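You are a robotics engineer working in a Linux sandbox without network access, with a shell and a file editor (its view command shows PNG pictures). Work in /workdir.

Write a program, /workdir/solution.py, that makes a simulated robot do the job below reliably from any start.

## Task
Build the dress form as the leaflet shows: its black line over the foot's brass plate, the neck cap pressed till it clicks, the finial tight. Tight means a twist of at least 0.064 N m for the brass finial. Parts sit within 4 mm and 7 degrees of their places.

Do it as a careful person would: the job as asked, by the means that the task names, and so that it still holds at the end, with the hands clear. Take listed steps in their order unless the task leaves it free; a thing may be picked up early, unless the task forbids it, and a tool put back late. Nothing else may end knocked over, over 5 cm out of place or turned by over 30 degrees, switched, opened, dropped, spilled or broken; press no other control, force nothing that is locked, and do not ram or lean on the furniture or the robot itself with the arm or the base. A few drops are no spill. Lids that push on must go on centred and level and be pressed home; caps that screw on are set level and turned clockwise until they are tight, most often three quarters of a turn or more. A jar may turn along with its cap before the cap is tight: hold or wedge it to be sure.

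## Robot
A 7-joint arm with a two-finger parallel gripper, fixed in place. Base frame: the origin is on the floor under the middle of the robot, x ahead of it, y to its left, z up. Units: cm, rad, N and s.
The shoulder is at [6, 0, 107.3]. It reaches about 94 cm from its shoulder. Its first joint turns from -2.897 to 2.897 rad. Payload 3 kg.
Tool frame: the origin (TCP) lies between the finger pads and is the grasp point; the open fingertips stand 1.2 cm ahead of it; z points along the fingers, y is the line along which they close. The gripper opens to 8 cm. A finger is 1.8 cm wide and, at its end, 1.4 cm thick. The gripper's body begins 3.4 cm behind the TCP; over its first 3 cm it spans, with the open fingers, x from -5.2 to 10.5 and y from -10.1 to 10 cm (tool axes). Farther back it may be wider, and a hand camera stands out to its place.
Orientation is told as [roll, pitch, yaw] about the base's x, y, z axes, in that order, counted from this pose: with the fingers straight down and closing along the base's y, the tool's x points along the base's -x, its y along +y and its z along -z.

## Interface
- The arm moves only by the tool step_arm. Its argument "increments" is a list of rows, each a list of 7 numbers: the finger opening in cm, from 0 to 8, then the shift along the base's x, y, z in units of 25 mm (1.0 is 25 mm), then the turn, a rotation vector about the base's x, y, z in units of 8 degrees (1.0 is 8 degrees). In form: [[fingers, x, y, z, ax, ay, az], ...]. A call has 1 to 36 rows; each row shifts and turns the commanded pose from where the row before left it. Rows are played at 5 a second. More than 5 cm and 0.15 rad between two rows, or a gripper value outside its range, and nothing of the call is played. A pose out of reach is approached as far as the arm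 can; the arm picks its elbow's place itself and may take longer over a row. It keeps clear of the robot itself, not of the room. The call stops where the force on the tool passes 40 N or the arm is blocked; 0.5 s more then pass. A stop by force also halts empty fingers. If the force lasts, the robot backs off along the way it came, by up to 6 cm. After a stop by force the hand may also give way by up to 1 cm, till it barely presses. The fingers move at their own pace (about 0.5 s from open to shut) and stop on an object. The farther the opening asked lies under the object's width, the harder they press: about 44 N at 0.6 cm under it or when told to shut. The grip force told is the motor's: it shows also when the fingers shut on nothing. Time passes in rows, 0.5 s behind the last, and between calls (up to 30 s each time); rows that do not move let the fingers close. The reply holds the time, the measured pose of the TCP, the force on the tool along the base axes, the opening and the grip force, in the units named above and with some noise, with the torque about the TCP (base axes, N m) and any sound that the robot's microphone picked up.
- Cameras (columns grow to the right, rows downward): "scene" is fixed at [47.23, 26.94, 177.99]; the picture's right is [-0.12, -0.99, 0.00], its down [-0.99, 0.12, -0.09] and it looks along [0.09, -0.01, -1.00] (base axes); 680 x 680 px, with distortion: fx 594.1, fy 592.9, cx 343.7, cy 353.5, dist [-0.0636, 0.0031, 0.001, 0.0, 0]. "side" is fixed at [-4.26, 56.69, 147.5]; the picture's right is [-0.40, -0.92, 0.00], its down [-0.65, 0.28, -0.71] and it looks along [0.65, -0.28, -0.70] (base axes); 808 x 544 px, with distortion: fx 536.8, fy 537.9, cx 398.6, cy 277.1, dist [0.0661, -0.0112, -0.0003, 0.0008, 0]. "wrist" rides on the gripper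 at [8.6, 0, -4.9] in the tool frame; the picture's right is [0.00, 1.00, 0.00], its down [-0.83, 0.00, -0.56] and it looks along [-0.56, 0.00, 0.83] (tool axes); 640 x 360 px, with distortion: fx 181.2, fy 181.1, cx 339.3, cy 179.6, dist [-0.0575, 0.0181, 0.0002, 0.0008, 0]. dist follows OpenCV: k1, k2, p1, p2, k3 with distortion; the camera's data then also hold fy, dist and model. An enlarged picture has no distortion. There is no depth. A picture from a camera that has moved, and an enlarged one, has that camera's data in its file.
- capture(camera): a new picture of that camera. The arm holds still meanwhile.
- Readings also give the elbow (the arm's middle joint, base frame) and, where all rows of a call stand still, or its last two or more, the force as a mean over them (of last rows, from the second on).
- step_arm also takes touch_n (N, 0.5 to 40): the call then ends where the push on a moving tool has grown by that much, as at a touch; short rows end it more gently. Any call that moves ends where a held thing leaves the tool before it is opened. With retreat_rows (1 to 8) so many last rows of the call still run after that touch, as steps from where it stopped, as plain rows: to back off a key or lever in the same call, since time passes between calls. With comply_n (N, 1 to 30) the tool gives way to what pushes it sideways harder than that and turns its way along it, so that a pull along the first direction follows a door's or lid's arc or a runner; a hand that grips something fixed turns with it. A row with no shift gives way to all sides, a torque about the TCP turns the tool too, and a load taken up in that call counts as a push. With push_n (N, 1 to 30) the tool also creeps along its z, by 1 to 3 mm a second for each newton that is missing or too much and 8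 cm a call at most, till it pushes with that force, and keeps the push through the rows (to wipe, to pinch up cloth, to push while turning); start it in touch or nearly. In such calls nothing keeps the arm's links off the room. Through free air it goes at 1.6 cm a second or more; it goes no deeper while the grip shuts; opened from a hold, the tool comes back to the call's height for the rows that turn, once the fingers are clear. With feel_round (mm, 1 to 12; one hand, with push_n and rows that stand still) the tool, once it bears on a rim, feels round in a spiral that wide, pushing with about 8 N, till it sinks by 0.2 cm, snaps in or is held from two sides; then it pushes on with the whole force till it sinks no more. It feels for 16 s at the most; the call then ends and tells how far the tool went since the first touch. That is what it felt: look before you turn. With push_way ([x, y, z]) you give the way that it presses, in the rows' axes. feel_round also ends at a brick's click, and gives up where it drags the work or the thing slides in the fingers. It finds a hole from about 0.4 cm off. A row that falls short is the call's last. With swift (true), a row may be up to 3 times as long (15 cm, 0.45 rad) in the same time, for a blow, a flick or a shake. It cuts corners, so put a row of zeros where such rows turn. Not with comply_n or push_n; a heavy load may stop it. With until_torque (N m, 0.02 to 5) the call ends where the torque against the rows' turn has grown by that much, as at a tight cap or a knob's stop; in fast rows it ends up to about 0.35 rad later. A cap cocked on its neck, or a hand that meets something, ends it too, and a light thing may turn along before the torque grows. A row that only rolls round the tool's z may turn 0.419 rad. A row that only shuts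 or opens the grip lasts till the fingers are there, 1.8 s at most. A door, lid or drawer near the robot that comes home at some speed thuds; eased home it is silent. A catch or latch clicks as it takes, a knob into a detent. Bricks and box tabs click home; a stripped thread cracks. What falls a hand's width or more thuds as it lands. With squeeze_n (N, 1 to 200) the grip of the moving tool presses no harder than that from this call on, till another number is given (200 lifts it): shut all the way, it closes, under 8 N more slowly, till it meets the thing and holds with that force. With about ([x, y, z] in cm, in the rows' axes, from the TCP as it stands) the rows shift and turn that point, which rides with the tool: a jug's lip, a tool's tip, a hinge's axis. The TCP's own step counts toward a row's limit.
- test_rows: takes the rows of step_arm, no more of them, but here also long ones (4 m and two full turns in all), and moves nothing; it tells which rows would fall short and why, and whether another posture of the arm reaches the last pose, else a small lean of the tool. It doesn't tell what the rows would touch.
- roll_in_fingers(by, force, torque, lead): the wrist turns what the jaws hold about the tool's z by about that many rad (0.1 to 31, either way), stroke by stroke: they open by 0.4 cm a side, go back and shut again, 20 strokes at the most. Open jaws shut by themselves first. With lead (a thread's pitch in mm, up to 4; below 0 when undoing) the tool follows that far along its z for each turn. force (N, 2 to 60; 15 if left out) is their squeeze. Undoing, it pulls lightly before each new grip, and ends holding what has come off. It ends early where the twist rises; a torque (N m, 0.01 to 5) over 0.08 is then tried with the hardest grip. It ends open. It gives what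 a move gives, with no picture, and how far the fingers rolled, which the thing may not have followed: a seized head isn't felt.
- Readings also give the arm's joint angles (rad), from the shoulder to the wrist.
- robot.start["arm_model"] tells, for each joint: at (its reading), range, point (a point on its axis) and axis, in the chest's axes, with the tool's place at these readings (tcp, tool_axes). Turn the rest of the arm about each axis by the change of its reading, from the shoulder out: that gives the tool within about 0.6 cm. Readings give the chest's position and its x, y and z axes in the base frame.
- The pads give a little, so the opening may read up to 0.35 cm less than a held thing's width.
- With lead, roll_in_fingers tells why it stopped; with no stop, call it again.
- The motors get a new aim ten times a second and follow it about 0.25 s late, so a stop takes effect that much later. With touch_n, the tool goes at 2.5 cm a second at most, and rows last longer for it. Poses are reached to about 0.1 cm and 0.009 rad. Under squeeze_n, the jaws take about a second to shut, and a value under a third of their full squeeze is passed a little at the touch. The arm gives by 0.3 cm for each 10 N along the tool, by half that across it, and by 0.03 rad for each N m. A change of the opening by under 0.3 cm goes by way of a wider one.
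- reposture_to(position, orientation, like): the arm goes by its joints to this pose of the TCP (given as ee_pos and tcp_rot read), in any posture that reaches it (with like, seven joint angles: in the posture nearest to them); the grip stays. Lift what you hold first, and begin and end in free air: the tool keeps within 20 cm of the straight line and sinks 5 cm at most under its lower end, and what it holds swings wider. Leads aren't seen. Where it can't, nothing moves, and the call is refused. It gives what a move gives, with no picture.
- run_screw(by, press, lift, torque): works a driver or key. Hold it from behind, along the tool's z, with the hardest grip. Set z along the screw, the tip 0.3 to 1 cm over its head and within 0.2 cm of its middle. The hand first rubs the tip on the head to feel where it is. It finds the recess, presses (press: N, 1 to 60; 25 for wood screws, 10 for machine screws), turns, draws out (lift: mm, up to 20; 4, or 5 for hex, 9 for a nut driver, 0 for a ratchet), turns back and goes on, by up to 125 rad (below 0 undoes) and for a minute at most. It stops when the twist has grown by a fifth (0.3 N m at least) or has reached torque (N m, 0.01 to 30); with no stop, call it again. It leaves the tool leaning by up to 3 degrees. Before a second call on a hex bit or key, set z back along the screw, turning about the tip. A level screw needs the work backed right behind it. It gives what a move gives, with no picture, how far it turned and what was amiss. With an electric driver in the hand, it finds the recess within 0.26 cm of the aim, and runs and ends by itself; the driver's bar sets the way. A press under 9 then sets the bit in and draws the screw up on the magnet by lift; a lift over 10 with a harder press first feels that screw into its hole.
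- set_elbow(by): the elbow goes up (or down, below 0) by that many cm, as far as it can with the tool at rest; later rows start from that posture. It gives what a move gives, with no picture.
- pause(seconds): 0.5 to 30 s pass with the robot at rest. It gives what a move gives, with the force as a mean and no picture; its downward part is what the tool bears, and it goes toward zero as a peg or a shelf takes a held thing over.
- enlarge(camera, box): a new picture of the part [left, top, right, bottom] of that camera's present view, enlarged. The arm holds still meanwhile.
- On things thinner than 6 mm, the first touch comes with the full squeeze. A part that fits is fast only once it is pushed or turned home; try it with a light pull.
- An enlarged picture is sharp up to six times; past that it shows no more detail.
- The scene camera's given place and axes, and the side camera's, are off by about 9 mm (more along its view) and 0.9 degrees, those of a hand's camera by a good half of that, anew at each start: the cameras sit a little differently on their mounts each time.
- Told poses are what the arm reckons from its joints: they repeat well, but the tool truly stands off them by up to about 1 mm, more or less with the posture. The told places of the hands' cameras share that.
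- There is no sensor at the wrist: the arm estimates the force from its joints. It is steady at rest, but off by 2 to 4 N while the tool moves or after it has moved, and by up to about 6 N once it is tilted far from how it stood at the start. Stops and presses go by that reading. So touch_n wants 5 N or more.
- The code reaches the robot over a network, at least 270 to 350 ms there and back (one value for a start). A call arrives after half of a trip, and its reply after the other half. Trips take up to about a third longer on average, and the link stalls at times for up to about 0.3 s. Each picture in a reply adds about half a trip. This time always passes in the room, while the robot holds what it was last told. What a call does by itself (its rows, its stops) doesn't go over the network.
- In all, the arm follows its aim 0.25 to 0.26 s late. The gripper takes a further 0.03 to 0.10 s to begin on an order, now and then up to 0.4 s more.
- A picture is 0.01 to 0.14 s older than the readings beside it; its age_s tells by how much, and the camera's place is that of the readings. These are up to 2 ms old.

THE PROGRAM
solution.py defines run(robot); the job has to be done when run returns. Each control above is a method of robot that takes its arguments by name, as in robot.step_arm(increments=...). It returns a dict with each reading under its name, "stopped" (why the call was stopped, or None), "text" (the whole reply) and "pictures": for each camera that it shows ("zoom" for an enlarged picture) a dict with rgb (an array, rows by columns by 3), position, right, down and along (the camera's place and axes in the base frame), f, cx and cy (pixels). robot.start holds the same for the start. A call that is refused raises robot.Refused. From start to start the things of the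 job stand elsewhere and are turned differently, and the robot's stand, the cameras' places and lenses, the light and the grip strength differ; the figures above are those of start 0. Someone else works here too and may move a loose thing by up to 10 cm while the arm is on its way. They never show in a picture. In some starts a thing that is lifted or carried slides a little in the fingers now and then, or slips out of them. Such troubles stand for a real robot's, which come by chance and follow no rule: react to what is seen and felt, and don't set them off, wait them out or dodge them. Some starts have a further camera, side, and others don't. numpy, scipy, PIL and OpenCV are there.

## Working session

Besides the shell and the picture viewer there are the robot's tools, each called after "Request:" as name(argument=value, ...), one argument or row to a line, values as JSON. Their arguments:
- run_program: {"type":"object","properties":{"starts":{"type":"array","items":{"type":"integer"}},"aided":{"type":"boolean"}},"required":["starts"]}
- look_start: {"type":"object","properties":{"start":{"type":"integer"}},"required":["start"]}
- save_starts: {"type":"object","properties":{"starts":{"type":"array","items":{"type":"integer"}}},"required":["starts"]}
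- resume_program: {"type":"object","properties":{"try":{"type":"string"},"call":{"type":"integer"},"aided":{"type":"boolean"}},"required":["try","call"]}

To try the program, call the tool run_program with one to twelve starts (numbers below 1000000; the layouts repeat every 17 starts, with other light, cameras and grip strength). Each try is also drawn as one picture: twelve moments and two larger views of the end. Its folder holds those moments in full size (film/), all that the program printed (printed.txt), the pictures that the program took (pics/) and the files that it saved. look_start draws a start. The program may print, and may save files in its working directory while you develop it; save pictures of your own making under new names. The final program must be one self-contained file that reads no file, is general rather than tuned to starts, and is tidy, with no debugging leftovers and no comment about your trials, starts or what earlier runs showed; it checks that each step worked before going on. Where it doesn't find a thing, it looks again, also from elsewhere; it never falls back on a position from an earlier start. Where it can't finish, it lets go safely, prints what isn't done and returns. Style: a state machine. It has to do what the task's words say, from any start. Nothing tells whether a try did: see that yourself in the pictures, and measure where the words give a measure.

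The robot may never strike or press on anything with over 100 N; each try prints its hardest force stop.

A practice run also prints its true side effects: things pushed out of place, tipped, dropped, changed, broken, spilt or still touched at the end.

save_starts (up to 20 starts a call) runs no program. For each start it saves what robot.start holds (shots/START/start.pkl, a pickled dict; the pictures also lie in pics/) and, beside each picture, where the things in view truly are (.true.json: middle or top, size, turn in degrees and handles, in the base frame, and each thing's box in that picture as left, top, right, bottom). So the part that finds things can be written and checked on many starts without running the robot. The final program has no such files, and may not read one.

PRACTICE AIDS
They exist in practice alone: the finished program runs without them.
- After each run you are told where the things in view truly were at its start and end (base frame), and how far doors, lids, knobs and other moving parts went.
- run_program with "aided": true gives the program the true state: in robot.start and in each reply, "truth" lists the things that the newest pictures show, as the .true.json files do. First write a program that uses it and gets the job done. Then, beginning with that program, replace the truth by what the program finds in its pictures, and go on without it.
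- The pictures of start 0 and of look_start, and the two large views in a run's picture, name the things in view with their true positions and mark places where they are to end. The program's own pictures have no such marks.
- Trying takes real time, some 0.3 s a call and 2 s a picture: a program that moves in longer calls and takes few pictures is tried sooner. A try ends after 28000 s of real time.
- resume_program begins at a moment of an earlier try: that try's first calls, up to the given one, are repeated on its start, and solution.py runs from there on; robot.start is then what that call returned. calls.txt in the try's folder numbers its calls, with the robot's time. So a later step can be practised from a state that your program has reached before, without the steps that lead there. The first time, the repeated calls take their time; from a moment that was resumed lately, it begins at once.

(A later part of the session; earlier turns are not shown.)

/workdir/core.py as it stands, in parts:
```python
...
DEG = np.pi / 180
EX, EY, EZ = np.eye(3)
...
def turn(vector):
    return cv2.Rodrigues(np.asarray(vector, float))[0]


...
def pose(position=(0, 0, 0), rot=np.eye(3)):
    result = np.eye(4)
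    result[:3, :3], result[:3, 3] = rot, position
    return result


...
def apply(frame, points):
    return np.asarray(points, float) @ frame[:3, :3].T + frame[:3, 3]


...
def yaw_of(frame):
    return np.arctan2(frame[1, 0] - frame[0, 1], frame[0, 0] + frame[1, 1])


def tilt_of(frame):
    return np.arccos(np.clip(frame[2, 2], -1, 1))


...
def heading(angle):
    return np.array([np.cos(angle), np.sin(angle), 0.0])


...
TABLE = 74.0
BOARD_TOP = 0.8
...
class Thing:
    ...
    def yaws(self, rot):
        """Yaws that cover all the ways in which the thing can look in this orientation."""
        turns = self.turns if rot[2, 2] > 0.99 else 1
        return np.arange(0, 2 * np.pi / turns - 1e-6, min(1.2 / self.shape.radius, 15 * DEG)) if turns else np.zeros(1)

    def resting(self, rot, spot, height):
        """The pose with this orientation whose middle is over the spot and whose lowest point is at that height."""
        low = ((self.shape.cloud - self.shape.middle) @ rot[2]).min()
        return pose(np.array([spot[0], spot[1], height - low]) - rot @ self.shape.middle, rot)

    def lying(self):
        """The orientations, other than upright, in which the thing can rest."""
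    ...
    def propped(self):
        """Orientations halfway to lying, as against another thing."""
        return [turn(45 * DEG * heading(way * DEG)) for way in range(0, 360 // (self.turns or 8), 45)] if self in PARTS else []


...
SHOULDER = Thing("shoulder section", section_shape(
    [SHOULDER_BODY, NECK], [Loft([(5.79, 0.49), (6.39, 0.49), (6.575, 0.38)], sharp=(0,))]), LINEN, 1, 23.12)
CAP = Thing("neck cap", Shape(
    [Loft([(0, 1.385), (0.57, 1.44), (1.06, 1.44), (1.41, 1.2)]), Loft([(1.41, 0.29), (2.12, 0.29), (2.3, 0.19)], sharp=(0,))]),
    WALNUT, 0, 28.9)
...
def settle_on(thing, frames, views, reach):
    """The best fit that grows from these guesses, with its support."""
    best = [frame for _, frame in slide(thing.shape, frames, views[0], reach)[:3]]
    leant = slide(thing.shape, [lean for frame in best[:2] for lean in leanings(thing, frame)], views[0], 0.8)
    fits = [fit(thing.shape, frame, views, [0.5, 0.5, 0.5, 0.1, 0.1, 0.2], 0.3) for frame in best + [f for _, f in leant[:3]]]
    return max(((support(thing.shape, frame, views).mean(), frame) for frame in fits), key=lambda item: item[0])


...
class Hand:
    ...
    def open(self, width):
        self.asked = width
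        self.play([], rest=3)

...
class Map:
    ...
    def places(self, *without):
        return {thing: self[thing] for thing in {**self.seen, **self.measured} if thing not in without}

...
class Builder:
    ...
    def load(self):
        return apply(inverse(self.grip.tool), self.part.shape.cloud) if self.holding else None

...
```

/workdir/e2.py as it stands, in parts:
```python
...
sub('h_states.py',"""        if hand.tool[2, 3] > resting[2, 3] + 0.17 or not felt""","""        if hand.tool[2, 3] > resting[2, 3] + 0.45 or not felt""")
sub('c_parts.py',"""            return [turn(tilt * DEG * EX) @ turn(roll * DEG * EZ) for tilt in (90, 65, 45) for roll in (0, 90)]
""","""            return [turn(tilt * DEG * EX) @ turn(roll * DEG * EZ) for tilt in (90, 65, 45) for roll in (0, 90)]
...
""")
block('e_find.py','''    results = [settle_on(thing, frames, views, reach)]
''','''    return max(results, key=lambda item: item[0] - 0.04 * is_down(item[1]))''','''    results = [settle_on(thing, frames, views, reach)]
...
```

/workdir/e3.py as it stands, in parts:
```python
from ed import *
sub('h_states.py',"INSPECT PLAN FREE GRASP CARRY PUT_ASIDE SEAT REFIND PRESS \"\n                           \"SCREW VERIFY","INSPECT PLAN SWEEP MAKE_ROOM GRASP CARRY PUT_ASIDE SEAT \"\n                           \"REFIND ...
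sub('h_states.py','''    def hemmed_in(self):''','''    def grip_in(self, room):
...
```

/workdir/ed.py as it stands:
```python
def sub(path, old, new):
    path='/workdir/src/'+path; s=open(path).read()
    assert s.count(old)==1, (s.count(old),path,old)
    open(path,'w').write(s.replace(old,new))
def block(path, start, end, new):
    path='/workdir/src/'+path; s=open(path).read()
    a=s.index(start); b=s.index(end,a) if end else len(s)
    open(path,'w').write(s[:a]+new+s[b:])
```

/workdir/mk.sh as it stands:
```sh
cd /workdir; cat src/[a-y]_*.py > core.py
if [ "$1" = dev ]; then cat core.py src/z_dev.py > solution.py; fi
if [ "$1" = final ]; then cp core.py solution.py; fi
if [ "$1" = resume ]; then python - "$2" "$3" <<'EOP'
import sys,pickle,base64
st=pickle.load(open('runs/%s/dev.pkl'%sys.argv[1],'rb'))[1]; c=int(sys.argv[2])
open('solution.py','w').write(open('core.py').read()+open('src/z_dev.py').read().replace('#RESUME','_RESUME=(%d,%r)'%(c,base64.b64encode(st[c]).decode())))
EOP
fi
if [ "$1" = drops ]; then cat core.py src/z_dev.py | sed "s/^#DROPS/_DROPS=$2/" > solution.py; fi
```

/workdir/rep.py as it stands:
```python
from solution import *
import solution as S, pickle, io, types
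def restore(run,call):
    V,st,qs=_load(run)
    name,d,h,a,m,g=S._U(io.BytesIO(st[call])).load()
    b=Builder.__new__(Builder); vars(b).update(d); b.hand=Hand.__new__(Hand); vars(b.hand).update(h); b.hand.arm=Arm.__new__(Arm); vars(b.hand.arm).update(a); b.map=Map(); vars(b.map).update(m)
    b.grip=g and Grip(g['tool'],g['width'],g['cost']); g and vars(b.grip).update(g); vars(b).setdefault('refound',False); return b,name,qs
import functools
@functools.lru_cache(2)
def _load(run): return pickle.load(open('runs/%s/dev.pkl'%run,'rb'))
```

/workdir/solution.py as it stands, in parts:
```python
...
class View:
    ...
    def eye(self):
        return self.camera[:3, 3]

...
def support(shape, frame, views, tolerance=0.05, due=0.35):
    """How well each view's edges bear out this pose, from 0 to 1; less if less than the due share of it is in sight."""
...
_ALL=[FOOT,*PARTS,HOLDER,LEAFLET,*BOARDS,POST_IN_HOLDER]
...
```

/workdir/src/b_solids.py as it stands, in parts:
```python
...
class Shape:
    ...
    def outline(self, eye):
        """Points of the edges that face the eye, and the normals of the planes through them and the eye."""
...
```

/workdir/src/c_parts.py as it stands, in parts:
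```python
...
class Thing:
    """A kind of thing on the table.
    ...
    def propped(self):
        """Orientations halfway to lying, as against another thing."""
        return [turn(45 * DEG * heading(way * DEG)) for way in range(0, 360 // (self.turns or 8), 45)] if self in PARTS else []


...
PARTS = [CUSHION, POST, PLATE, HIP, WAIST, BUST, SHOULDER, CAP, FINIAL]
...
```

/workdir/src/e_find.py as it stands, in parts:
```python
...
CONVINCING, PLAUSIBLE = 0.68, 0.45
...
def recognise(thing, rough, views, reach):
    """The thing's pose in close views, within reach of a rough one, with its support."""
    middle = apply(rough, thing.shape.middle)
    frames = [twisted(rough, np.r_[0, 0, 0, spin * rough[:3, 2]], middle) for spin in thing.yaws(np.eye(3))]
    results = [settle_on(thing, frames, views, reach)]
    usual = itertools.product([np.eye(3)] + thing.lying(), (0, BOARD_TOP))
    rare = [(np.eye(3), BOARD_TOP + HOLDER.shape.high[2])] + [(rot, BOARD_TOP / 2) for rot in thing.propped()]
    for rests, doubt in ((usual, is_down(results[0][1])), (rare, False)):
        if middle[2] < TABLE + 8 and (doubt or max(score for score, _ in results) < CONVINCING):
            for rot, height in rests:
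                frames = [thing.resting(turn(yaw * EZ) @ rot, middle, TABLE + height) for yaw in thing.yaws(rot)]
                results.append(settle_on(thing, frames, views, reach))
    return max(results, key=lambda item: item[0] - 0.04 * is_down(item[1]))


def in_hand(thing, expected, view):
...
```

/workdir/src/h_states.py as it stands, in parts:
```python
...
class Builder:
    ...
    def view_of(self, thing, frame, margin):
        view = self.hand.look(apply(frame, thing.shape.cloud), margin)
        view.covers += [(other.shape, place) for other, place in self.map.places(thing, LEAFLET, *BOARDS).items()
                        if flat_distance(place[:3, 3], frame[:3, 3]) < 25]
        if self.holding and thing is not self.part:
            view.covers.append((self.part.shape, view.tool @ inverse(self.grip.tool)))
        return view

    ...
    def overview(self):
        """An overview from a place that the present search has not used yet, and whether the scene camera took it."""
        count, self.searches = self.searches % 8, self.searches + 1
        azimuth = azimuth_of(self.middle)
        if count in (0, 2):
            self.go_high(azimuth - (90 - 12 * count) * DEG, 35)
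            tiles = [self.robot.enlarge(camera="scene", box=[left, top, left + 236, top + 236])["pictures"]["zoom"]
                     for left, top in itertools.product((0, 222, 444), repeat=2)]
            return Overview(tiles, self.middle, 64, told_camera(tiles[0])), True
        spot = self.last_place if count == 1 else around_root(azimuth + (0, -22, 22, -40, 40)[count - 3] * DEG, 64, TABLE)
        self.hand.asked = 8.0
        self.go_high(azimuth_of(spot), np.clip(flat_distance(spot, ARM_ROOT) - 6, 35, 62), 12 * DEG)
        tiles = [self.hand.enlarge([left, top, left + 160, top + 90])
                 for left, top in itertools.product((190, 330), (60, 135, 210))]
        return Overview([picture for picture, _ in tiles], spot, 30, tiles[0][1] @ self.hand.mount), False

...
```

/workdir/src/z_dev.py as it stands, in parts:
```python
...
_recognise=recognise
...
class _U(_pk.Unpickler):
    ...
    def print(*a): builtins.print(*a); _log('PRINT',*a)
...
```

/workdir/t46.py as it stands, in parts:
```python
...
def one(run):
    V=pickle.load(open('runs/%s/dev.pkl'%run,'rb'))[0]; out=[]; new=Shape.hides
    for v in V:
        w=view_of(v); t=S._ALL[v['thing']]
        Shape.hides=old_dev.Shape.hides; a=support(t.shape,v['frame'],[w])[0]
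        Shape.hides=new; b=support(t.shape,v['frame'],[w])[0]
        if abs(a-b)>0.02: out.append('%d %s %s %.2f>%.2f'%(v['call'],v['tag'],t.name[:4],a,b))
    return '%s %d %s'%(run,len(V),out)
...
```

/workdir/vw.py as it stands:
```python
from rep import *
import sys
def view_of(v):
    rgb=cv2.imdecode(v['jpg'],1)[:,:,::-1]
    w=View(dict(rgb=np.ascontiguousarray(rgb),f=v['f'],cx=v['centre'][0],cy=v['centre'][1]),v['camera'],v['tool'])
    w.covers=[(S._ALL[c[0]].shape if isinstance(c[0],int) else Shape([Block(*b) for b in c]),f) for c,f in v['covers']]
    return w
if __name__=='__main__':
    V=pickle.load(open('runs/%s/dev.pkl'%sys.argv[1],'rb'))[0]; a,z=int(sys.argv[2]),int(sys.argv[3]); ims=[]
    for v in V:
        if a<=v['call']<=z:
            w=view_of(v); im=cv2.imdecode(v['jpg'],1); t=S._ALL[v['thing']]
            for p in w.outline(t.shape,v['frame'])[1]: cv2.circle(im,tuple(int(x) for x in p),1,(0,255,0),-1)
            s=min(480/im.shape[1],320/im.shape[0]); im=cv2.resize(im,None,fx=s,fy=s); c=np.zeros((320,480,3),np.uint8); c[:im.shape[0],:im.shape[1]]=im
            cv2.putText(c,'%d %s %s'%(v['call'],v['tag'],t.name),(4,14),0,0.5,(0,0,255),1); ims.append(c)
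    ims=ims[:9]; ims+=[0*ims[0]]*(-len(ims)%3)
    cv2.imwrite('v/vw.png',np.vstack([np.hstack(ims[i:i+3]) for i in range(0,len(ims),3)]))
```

```bash
cd /workdir && cat > t47.py <<'E'
from rep import *
from vw import view_of
import time
np.set_printoptions(precision=2,suppress=True,linewidth=200)
run='036_start527'
V=pickle.load(open('runs/%s/dev.pkl'%run,'rb'))[0]
vs=[v for v in V if v['call'] in(282,286)]; views=[view_of(v) for v in vs]
b=restore(run,272)[0]; rough=b.map[SHOULDER]; T=SHOULDER; middle=apply(rough,T.shape.middle); print('rough middle',middle)
best=[]
for tilt in (45,55,65):
  for way in (0,180):
    rot=turn(tilt*DEG*heading(way*DEG))
    frames=[T.resting(turn(y*EZ)@rot,middle,TABLE+BOARD_TOP) for y in T.yaws(rot)]
    for name,ws in (('a',views[:1]),('ba',views[::-1]),('ab',views)):
        s,f=settle_on(T,frames,ws,2.5); best.append((s,f)); print(tilt,way,name,'%.2f'%s,apply(f,T.shape.middle),'tilt %.0f'%(tilt_of(f)/DEG),f[2,:3])
for ws in (views[:1],views[::-1]):
    t=time.process_time(); s,f=S._recognise(T,rough,ws,2.5); print('rec',s,time.process_time()-t)
    print([(round(settle_on(T,[T.resting(turn(y*EZ)@rot,middle,TABLE+BOARD_TOP/2) for y in T.yaws(rot)],ws,2.5)[0],2)) for rot in T.propped()])
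print([np.round(r[2],2) for r in T.lying()])
E
python t47.py
```

```text
rough middle [49.39 50.12 76.42]
45 0 a 0.32 [50.16 49.35 79.18] tilt 51 [0.11 0.77 0.62]
45 0 ba 0.28 [49.43 49.38 78.96] tilt 65 [0.09 0.9  0.43]
45 0 ab 0.28 [49.42 49.37 78.95] tilt 65 [0.09 0.9  0.42]
45 180 a 0.27 [50.18 49.21 78.93] tilt 49 [-0.11 -0.74  0.66]
45 180 ba 0.23 [51.36 50.1  79.18] tilt 44 [-0.07 -0.69  0.72]
45 180 ab 0.24 [49.92 49.22 79.2 ] tilt 55 [ 0.   -0.82  0.57]
55 0 a 0.84 [49.51 49.25 78.32] tilt 79 [0.01 0.98 0.19]
55 0 ba 0.44 [49.32 49.08 78.6 ] tilt 80 [0.07 0.98 0.18]
55 0 ab 0.36 [49.19 49.7  78.74] tilt 78 [-0.02  0.98  0.21]
55 180 a 0.23 [51.12 49.62 79.02] tilt 31 [-0.16 -0.5   0.85]
55 180 ba 0.25 [49.9  49.24 79.19] tilt 55 [-0.   -0.82  0.57]
55 180 ab 0.15 [50.84 49.09 78.76] tilt 50 [-0.09 -0.76  0.64]
65 0 a 0.84 [49.51 49.25 78.32] tilt 79 [0.01 0.98 0.19]
65 0 ba 0.81 [49.52 49.24 78.29] tilt 79 [0.01 0.98 0.19]
65 0 ab 0.82 [49.52 49.24 78.29] tilt 79 [0.01 0.98 0.19]
65 180 a 0.53 [49.51 49.28 78.42] tilt 80 [ 0.   -0.98  0.17]
65 180 ba 0.51 [49.54 49.25 78.38] tilt 81 [-0.01 -0.99  0.16]
65 180 ab 0.27 [49.04 49.34 78.65] tilt 73 [-0.01 -0.96  0.29]
rec 0.44939492873533454 3.9400481649999994
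[np.float64(0.3), np.float64(0.29), np.float64(0.25), np.float64(0.36), np.float64(0.27), np.float64(0.26), np.float64(0.26), np.float64(0.32)]
rec 0.3052729614954983 5.054439423
[np.float64(0.2), np.float64(0.2), np.float64(0.18), np.float64(0.17), np.float64(0.18), np.float64(0.16), np.float64(0.2), np.float64(0.22)]
[array([ 0.03, -0.97, -0.23]), array([ 0.01,  0.96, -0.29])]
```

```bash
cd /workdir && cp solution.py old_dev.py && python - <<'E'
from ed import sub
sub('c_parts.py','''        """Orientations halfway to lying, as against another thing."""
        return [turn(45 * DEG * heading(way * DEG)) for way in range(0, 360 // (self.turns or 8), 45)] if self in PARTS else []
''','''        """Orientations in which the thing may lean on another."""
        ways = range(0, 360 // (self.turns or 12), 30) if self in PARTS else []
        return [turn(tilt * DEG * heading(way * DEG)) for tilt in (45, 70, 95, 120) for way in ways]
''')
sub('e_find.py','''                results.append(settle_on(thing, frames, views, reach))
    return max''','''                results.append(settle_on(thing, frames, views, reach))
                if rests is rare and results[-1][0] > CONVINCING + 0.1:
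                    break
    return max''')
sub('h_states.py','''        count, self.searches = self.searches % 8, self.searches + 1
''','''        count, self.searches = self.searches % 8, self.searches + 1
        self.false_finds = self.false_finds if count else []
''')
E
sh mk.sh dev; cat > t48.py <<'E'
from rep import *
from vw import view_of
import sys,glob,time
from multiprocessing import Pool
np.set_printoptions(precision=1,suppress=True,linewidth=200)
def old_propped(self): return [turn(45 * DEG * heading(way * DEG)) for way in range(0, 360 // (self.turns or 8), 45)] if self in PARTS else []
def one(run):
    try: V=pickle.load(open('runs/%s/dev.pkl'%run,'rb'))[0]
    except Exception: return ''
    out=[]; new=Thing.propped; last=-99
    for v in V:
        t=S._ALL[v['thing']]
        if v['tag']!='rec' or t not in PARTS or v['frame'][2,3]>82 or v['call']-last<6: continue
        w=view_of(v)
        if support(t.shape,v['frame'],[w])[0]>0.6: continue
        last=v['call']; r=[]
        for p in (old_propped,new):
            Thing.propped=p; c=time.process_time(); s,f=S._recognise(t,t.resting(np.eye(3),apply(v['frame'],t.shape.middle),TABLE+.4),[w],2.5); r.append('%.2f t%3.0f %2.0fs'%(s,tilt_of(f)/DEG,time.process_time()-c))
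        out.append('%s %d %s: %s > %s'%(run,v['call'],t.name[:4],*r))
        if len(out)>=3: break
    return '\n'.join(out)
with Pool(4) as p: print('\n'.join(x for x in p.map(one,[f[5:-8] for f in sorted(glob.glob('runs/029*/dev.pkl')+glob.glob('runs/03*/dev.pkl'))],1) if x))
E
python t47.py | grep rec; time python t48.py
```

```text
rec 0.8462969681772399 6.044367962
rec 0.8139413793262298 7.500603883999997
029_start312 235 bust: 0.70 t  0  0s > 0.70 t  0  0s
029_start313 269 bust: 0.30 t 39  6s > 0.29 t 40 17s
029_start314 77 pin : 0.78 t  1  0s > 0.78 t  1  0s
029_start318 222 bust: 0.33 t 52  7s > 0.41 t 68 19s
029_start320 122 oval: 0.49 t134  1s > 0.72 t135  4s
029_start321 83 pin : 0.94 t 56  1s > 0.94 t 56  1s
031_start402 121 oval: 0.84 t  0  0s > 0.84 t  0  0s
031_start403 336 fini: 0.06 t 28  2s > 0.06 t 28  4s
031_start404 160 post: 0.61 t  2  4s > 0.61 t  2  8s
031_start404 317 shou: 0.63 t  1  3s > 0.63 t  1 12s
031_start407 328 neck: 0.84 t  1  0s > 0.84 t  1  0s
031_start408 286 neck: 0.63 t 42  1s > 0.63 t 42  2s
031_start408 452 fini: 0.32 t 11  2s > 0.37 t 46  3s
031_start408 480 fini: 0.48 t 43  2s > 0.54 t 42  4s
031_start409 110 fini: 0.27 t 30  2s > 0.27 t 30  3s
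031_start410 126 post: 0.60 t  2  4s > 0.60 t  2  9s
031_start411 176 post: 0.59 t  1  4s > 0.59 t  1  8s
032_start412 140 hip : 0.87 t  0  3s > 0.87 t  0  3s
032_start413 106 post: 0.59 t  1  4s > 0.59 t  1  9s
032_start413 226 bust: 0.77 t  0  0s > 0.77 t  0  0s
032_start417 53 pin : 0.45 t 65  1s > 0.45 t 65  1s
032_start417 171 post: 0.64 t  2  4s > 0.64 t  2  8s
032_start418 56 fini: 0.31 t 42  2s > 0.31 t 42  3s
032_start419 211 bust: 0.64 t  1  8s > 0.64 t  1 21s
032_start420 101 post: 0.60 t  2  4s > 0.60 t  2  9s
032_start421 297 bust: 0.71 t  0  0s > 0.71 t  0  0s
032_start422 214 bust: 0.32 t 43  8s > 0.32 t 43 20s
034_start500 340 fini: 0.27 t 29  2s > 0.27 t 29  3s
034_start502 146 oval: 0.29 t 52  1s > 0.48 t 90  3s
034_start510 217 bust: 0.74 t148  3s > 0.74 t148  3s
035_start513 330 neck: 0.84 t  0  0s > 0.84 t  0  0s
035_start515 336 fini: 0.85 t  1  0s > 0.85 t  1  0s
035_start523 134 oval: 0.43 t 54  1s > 0.47 t121  4s
036_start527 282 shou: 0.45 t 59  4s > 0.84 t 79  5s
036_start527 297 shou: 0.31 t 21  3s > 0.51 t 78 10s
036_start527 344 shou: 0.29 t 44  4s > 0.40 t129 13s
036_start532 113 post: 0.56 t  1  4s > 0.56 t  1  9s
036_start533 311 neck: 0.41 t 53  2s > 0.41 t 53  3s
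036_start535 325 neck: 0.40 t103  2s > 0.40 t103  3s
real	3m0.193s
user	5m39.602s
sys	0m0.986s
```

```bash
cd /workdir && cat > t49.py <<'E'
from rep import *
from vw import view_of
ims=[]
for run,call in (('029_start321',83),('029_start320',122),('034_start510',217),('036_start527',297),('031_start408',286),('034_start502',146)):
    v=[v for v in pickle.load(open('runs/%s/dev.pkl'%run,'rb'))[0] if v['call']==call][0]; t=S._ALL[v['thing']]; w=view_of(v)
    s,f=S._recognise(t,t.resting(np.eye(3),apply(v['frame'],t.shape.middle),TABLE+.4),[w],2.5)
    im=cv2.imdecode(v['jpg'],1)
    for p in w.outline(t.shape,f)[1]: cv2.circle(im,tuple(int(x) for x in p),2,(0,255,0),-1)
    k=min(400/im.shape[1],230/im.shape[0]); im=cv2.resize(im,None,fx=k,fy=k); c=np.zeros((230,400,3),np.uint8); c[:im.shape[0],:im.shape[1]]=im
    cv2.putText(c,'%s %s %.2f'%(run,t.name,s),(4,14),0,0.5,(0,0,255),1); ims.append(c)
cv2.imwrite('v/vw.png',np.vstack([np.hstack(ims[i:i+3]) for i in (0,3)]))
E
python t49.py
```

```text
(no output)
```

View /workdir/v/vw.png

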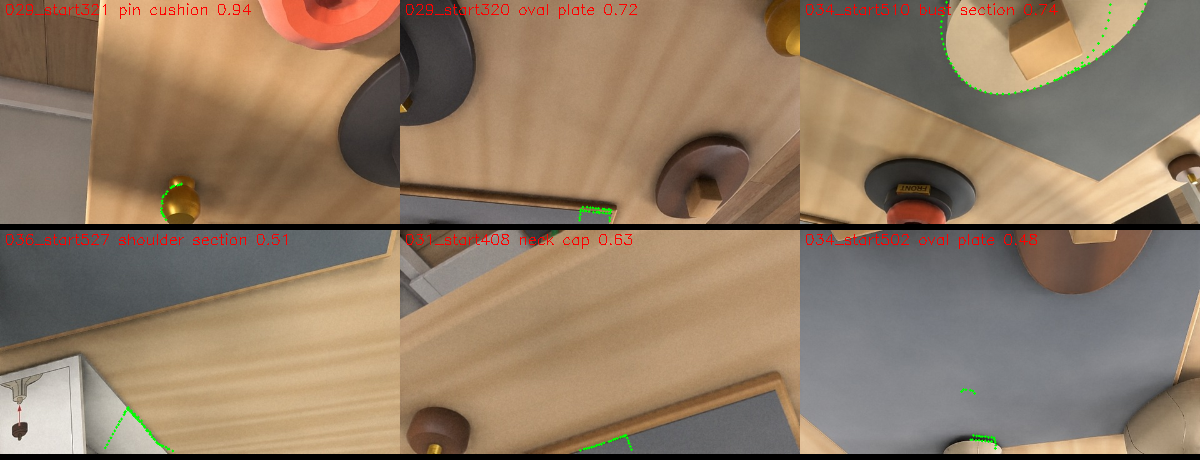

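```bash
cd /workdir && sh mk.sh resume 036_start527 272 && python -c "import solution" && sed -n 268,275p runs/036_start527/calls.txt; grep -n "RESUME\[0\]" src/z_dev.py | cut -c1-60
```

```text
268 510.8 s enlarge
269 511.3 s enlarge
270 511.8 s enlarge
271 512.2 s enlarge
272 512.7 s enlarge
273 528.1 s step_arm
274 529.6 s reposture_to
275 532.3 s step_arm
102:        b.grip=g and Grip(g['tool'],g['width'],g['cost']
```

Request:
resume_program(
  try="036_start527",
  call=272,
)

```text
start 527: the program ran to its end; ended at 1402 s after 354 calls; force stops 0; side effects: none; picture: runs/037_start527/film.png
truly, at the start (base frame, cm): dress form foot middle [60.0, 36.6, 75.2], turned 71.0 degrees; pin cushion middle [53.7, 52.5, 75.7], turned -72.0 degrees; turned post middle [47.0, 48.9, 79.6], turned -45.0 degrees; oval plate middle [39.0, 61.2, 76.2], turned -147.0 degrees; hip section middle [82.1, 8.5, 78.2], turned -114.0 degrees; waist section middle [27.3, 41.8, 77.3], turned 155.0 degrees; bust section middle [71.5, 25.2, 77.9], turned 110.0 degrees; shoulder section middle [51.1, 68.6, 77.8], turned -102.0 degrees; neck cap middle [58.0, 10.2, 75.1], turned 83.0 degrees; brass finial middle [90.9, 21.5, 76.2], turned -8.0 degrees; dress form parts board middle [41.4, 54.6, 75.2], turned -45.0 degrees
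truly, at the end (base frame, cm): dress form foot middle [60.0, 36.6, 75.2], turned 71.0 degrees; pin cushion middle [59.9, 36.7, 77.3], turned 104.0 degrees; turned post middle [60.0, 36.6, 79.5], turned -108.0 degrees; oval plate middle [60.0, 36.6, 84.0], turned -108.0 degrees; hip section middle [59.7, 36.7, 86.9], turned 72.0 degrees; waist section middle [59.9, 36.6, 91.6], turned 72.0 degrees; bust section middle [60.3, 36.5, 96.0], turned 72.0 degrees; shoulder section middle [60.0, 36.6, 100.4], turned 72.0 degrees; neck cap middle [59.9, 36.6, 104.2], turned 80.0 degrees; brass finial middle [80.6, 38.9, 75.1], turned 78.0 degrees
finial, carry: the arm was stopped: stopped in row 1: the held thing left the tool; the commanded pose is now the measured one
shoulder section, inspect: it is not where it was thought to be
shoulder section, inspect: it is not where it was thought to be
shoulder section, inspect: it is not where it was thought to be
shoulder section, inspect: it is not where it was thought to be
shoulder section, inspect: it is not where it was thought to be
Not done: the waist section, the bust section, the shoulder section, the neck cap, the finial, the check of the black line over the brass plate
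real 1114 s, clock 1401, calls 626
```

```bash
cd /workdir && n=$(grep -n "left the tool" runs/037_start527/log.txt | tail -1 | cut -d: -f1); sed -n "$((n-3)),\$p" runs/037_start527/log.txt | cut -c1-130 | grep -v "CHOOSE\|RECOVER" | sed 's/ j3.*//; s/shoulder section/sh/; s/cpu.*//' | head -64; ls runs/037_start527 | tr '\n' ' '; python - <<'E'
from rep import *
np.set_printoptions(precision=1,suppress=True)
st=pickle.load(open('runs/037_start527/dev.pkl','rb'))[1]
print([(c,restore('037_start527',c)[1]) for c in sorted(st) if restore('037_start527',c)[1] in('SWEEP','MAKE_ROOM','PLAN')])
E
```

```text
   in_hand 0.87 shift [ 0.14 -0.01 -0.  ] turn [-0.01  0.29 -0.04] 
     #368 step_arm {} [67.48, 30.14, 111.1] F [-1.8, 1.1, 0.5] open 0.0 heard: thud
     #369 step_arm {} [67.46, 30.11, 111.08] F [-4.2, 0.5, 0.7] open 0.0 stopped in row 1: the held thing left the tool; the comma
PRINT finial, carry: the arm was stopped: stopped in row 1: the held thing left the tool; the commanded pose is now the measured o
== #371 t=727 real 236 INSPECT neck cap 
   recognise neck cap 0.88 [0.88] moved [ 0.02 -0.   -0.02]  
   recognise neck cap 0.89 [0.92 0.86] moved [-0.02 -0.   -0.  ]  
== #377 t=736 real 247 SEEK finial 
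   located finial [79.94 40.46 74.55] tilt 27 
== #392 t=752 real 279 INSPECT finial 
   recognise finial 0.85 [0.85] moved [-1.9   0.77  0.52]  
   recognise finial 0.77 [0.74 0.81] moved [-0.03 -0.09  0.07]  
== #398 t=782 real 304 PLAN finial 
== #398 t=782 real 306 SWEEP finial 
== #398 t=782 real 311 MAKE_ROOM finial 
== #398 t=782 real 320 INSPECT sh staging
   recognise sh 0.65 [0.65] moved [-0.05  0.06 -0.08]  
   rightway 1.64 
   recognise sh 0.53 [0.42 0.64] moved [ 0.08 -0.09  0.09]  
   rightway 1.67 
   recognise sh 0.52 [0.51 0.42 0.62] moved [0.   0.01 0.01]  
   rightway 2.56 
   recognise sh 0.54 [0.63 0.5  0.43 0.61] moved [-0.01  0.01 -0.01]  
   rightway 3.59 
   find_form 0.83 
PRINT sh, inspect: it is not where it was thought to be
== #415 t=842 real 377 SEEK sh staging
   located sh
   located neck cap
   located waist section
   located bust section
== #428 t=853 real 450 INSPECT sh staging
   recognise sh 0.33 [0.33] moved [-3.55 -5.48 -1.21]  
   recognise sh 0.25 [0.34 0.15] moved [-5.04 -2.98  0.54]  
PRINT sh, inspect: it is not where it was thought to be
== #444 t=960 real 563 SEEK sh staging
   located sh
== #451 t=963 real 575 INSPECT sh staging
   recognise sh 0.47 [0.47] moved [ 0.04  0.05 -0.03]  
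   rightway 1.46 
   recognise sh 0.46 [0.48 0.45] moved [-0.02 -0.    0.04]  
   rightway 2.47 
   recognise sh 0.50 [0.56 0.46 0.47] moved [-0.01  0.01 -0.  ]  
   rightway 2.57 
   recognise sh 0.54 [0.68 0.56 0.44 0.46] moved [ 0.   -0.02 -0.01]  
   rightway 3.64 
   find_form 0.85 
PRINT sh, inspect: it is not where it was thought to be
== #466 t=1004 real 606 SEEK sh staging
   located sh
   located neck cap
   located waist section
   located bust section
== #476 t=1009 real 666 INSPECT sh staging
   recognise sh 0.38 [0.38] moved [-8.11 -4.38 -1.57]  
   recognise sh 0.25 [0.41 0.08] moved [-6.55 -6.19  1.03]  
PRINT sh, inspect: it is not where it was thought to be
== #489 t=1111 real 759 SEEK sh staging
   located sh
== #496 t=1114 real 771 INSPECT sh staging
   recognise sh 0.49 [0.49] moved [ 0.05  0.03 -0.01]  
   rightway 1.49 
   recognise sh 0.47 [0.5  0.45] moved [-0.01 -0.    0.01]  
   rightway 2.43 
calls.txt dev.pkl film film.png log.txt overview_392.jpg overview_428.jpg overview_451.jpg overview_476.jpg overview_496.jpg overview_517.jpg overview_526.jpg overview_535.jpg overview_545.jpg overview_563.jpg overview_576.jpg overview_590.jpg overview_600.jpg overview_607.jpg overview_615.jpg overview_625.jpg pics printed.txt solution.py []
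```

```bash
cd /workdir && python vw.py 037_start527 393 414; python - <<'E'
from rep import *
np.set_printoptions(precision=1,suppress=True)
st=pickle.load(open('runs/037_start527/dev.pkl','rb'))[1]
b,n,_=restore('037_start527',398); print(n,[t.name for t in b.awkward],[t.name for t in b.built])
for t,f in b.map.places().items(): print(t.name,f[:3,3],'%.0f %.0f'%(yaw_of(f)/DEG,tilt_of(f)/DEG))
E
grep -n "def best_sweep" -A36 src/f_plan.py
```

```text
INSPECT ['shoulder section', 'bust section', 'waist section', 'finial'] ['foot', 'pin cushion', 'post', 'oval plate', 'hip section']
leaflet [79.8 52.5 86.8] -42 29
board [78.2 17.5 74. ] 44 0
board [41.2 54.4 74. ] 46 0
foot [60.  36.6 74. ] 72 0
holder [47.  49.  74.7] 135 1
pin cushion [59.9 36.6 76.3] 176 0
post [60.  36.6 74.8] 71 0
oval plate [59.9 36.6 82.6] 72 0
hip section [59.9 36.6 83.6] 72 0
waist section [60.  36.6 88.3] 73 0
bust section [59.9 36.6 92.9] 72 0
shoulder section [59.9 36.6 97.1] 72 0
finial [79.3 39.1 75.1] 163 89
355:def best_sweep(room, cloud):
356-    """The way in which to push a part out into the open, and the tool pose from which to do it; if there are any."""
357-    def crowding(way):
358-        middle = cloud.mean(axis=0) + SWEEP * way
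359-        free = min(room.tree.query(cloud + SWEEP * way)[0].min(), 3) + room.tree.query(middle + 14 * EZ)[0]
360-        return max(abs(flat_distance(middle, ARM_ROOT) - 62) - 12, 0) - free
361-
362-    for way in sorted(map(heading, np.arange(16) * np.pi / 8), key=crowding):
363-        lengths = np.linspace(0, SWEEP, 6)
364-        tools = [] if any(room.overlaps(cloud + length * way) for length in lengths[1:]) else list(sweeps_of(cloud, way))
365-        if tools:
366-            costs = np.linspace(0, 3, len(tools)) + room.strain(tools, 0, lambda tool: [
367-                step for along in (shifted(tool, length * way) for length in lengths)
368-                for step in (along, backed_off(along), cleared(backed_off(along)))])
369-            if costs.min() < np.inf:
370-                return way, tools[costs.argmin()]
371-    return None, None
```

View /workdir/v/vw.png

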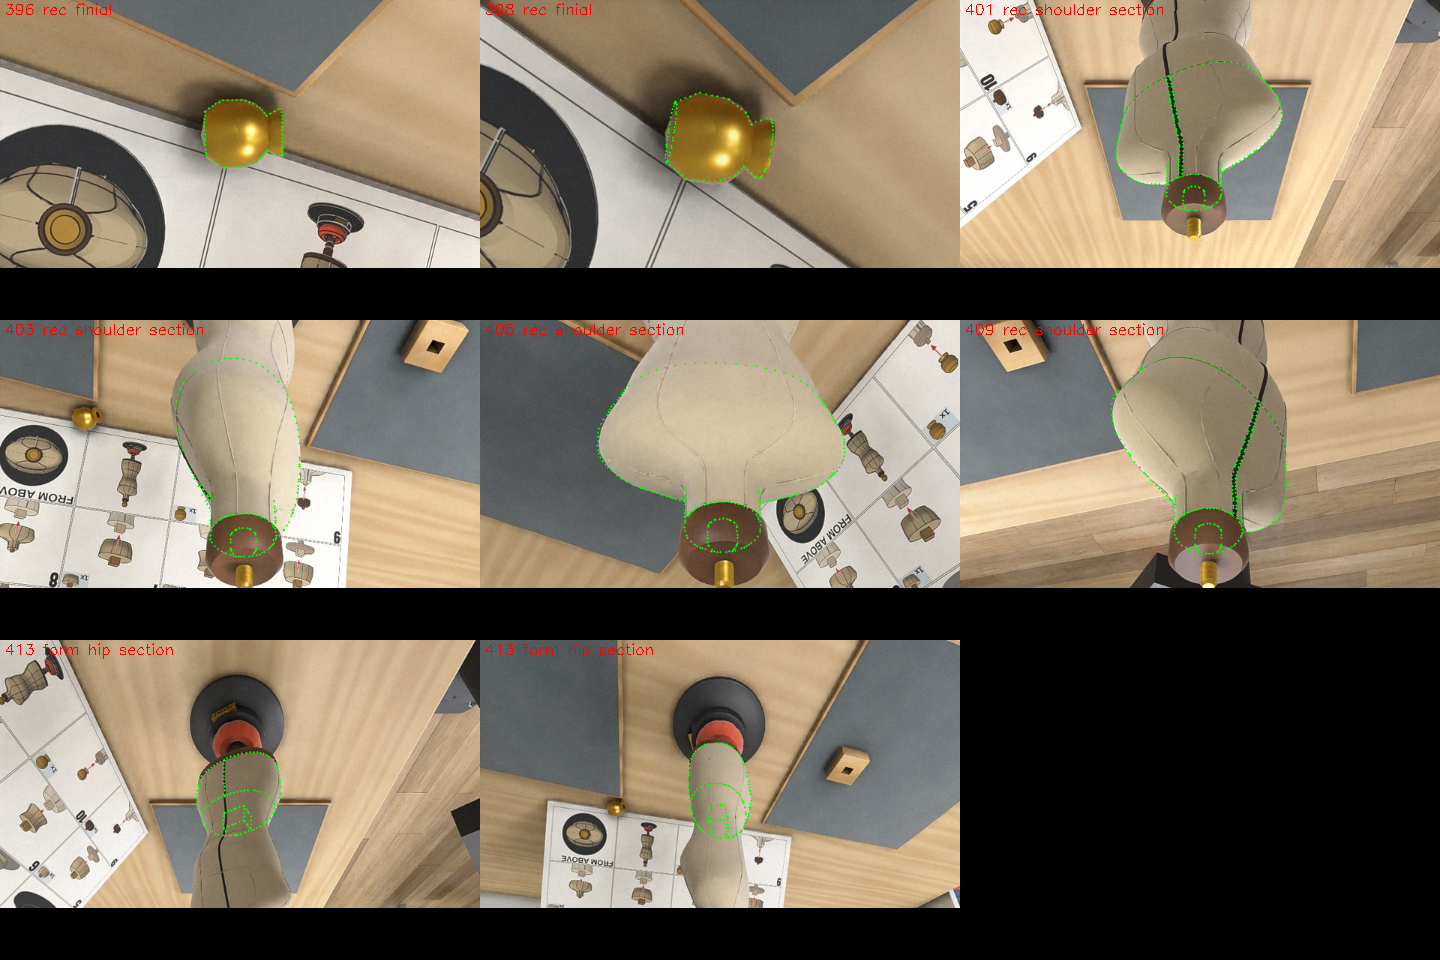

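```bash
cd /workdir && python - <<'E'
from ed import sub
sub('h_states.py','''        if self.holding and thing is not self.part:
''','''        if thing is SHOULDER and CAP in self.fastened:
            view.covers.append((CAP.shape, frame @ pose((CAP.seat - SHOULDER.seat) * EZ)))
        if self.holding and thing is not self.part:
''')
E
sh mk.sh dev; python - <<'E'
from rep import *
from vw import view_of
V=pickle.load(open('runs/037_start527/dev.pkl','rb'))[0]
for v in V:
    if v['call'] in(401,403,405,409):
        w=view_of(v); a=support(SHOULDER.shape,v['frame'],[w]); w.covers.append((CAP.shape,v['frame']@pose((CAP.seat-SHOULDER.seat)*EZ))); print(a,support(SHOULDER.shape,v['frame'],[w]))
E
grep -h -A4 "INSPECT shoulder" runs/036*/log.txt | grep -o "recognise shoulder section [0-9.]* \[[0-9.]* *[0-9.]\+ *\]" | cut -d' ' -f4 | sort | head -8 | tr '\n' ' '
sh mk.sh resume 037_start527 398; tail -2 runs/037_start527/calls.txt; sed -n 396,400p runs/037_start527/calls.txt
```

```text
[0.65] [0.82]
[0.43] [0.57]
[0.5] [0.63]
[0.63] [0.8]
0.18 0.20 0.23 0.23 0.24 0.25 0.26 0.28 625 1392.5 s enlarge
626 1401.3 s step_arm
396 778.5 s enlarge
397 782.2 s step_arm
398 782.5 s enlarge
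399 805.0 s step_arm
400 806.2 s reposture_to
```

Request:
resume_program(
  try="037_start527",
  call=398,
)

```text
start 527: the program ran to its end; ended at 1566 s after 333 calls; force stops 0; side effects: none; picture: runs/038_start527/film.png
truly, at the start (base frame, cm): dress form foot middle [60.0, 36.6, 75.2], turned 71.0 degrees; pin cushion middle [53.7, 52.5, 75.7], turned -72.0 degrees; turned post middle [47.0, 48.9, 79.6], turned -45.0 degrees; oval plate middle [39.0, 61.2, 76.2], turned -147.0 degrees; hip section middle [82.1, 8.5, 78.2], turned -114.0 degrees; waist section middle [27.3, 41.8, 77.3], turned 155.0 degrees; bust section middle [71.5, 25.2, 77.9], turned 110.0 degrees; shoulder section middle [51.1, 68.6, 77.8], turned -102.0 degrees; neck cap middle [58.0, 10.2, 75.1], turned 83.0 degrees; brass finial middle [90.9, 21.5, 76.2], turned -8.0 degrees; dress form parts board middle [41.4, 54.6, 75.2], turned -45.0 degrees
truly, at the end (base frame, cm): dress form foot middle [60.0, 36.6, 75.2], turned 71.0 degrees; pin cushion middle [59.9, 36.7, 77.3], turned 104.0 degrees; turned post middle [60.0, 36.7, 79.5], turned -110.0 degrees; oval plate middle [60.0, 36.7, 84.0], turned -108.0 degrees; hip section middle [59.8, 36.8, 86.9], turned 70.0 degrees; waist section middle [59.9, 36.8, 91.6], turned 71.0 degrees; bust section middle [60.4, 36.6, 96.0], turned 72.0 degrees; shoulder section middle [60.1, 36.7, 100.4], turned 73.0 degrees; neck cap middle [60.0, 36.8, 104.2], turned 81.0 degrees; brass finial middle [60.0, 36.8, 105.8], turned -57.0 degrees
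finial, inspect: it is not where it was thought to be
neck cap, inspect: it is not where it was thought to be
The dress form is built.
real 945 s, clock 1566, calls 731
```

```bash
cd /workdir && cp -r src src_bak8 && sh mk.sh drops "dict(hip=.25,wai=.25,bus=.3,sho=.4,nec=.35,fin=.4,ova=.2,pos=.15,pin=.15)" && python -c "import solution"
```

```text
(no output)
```

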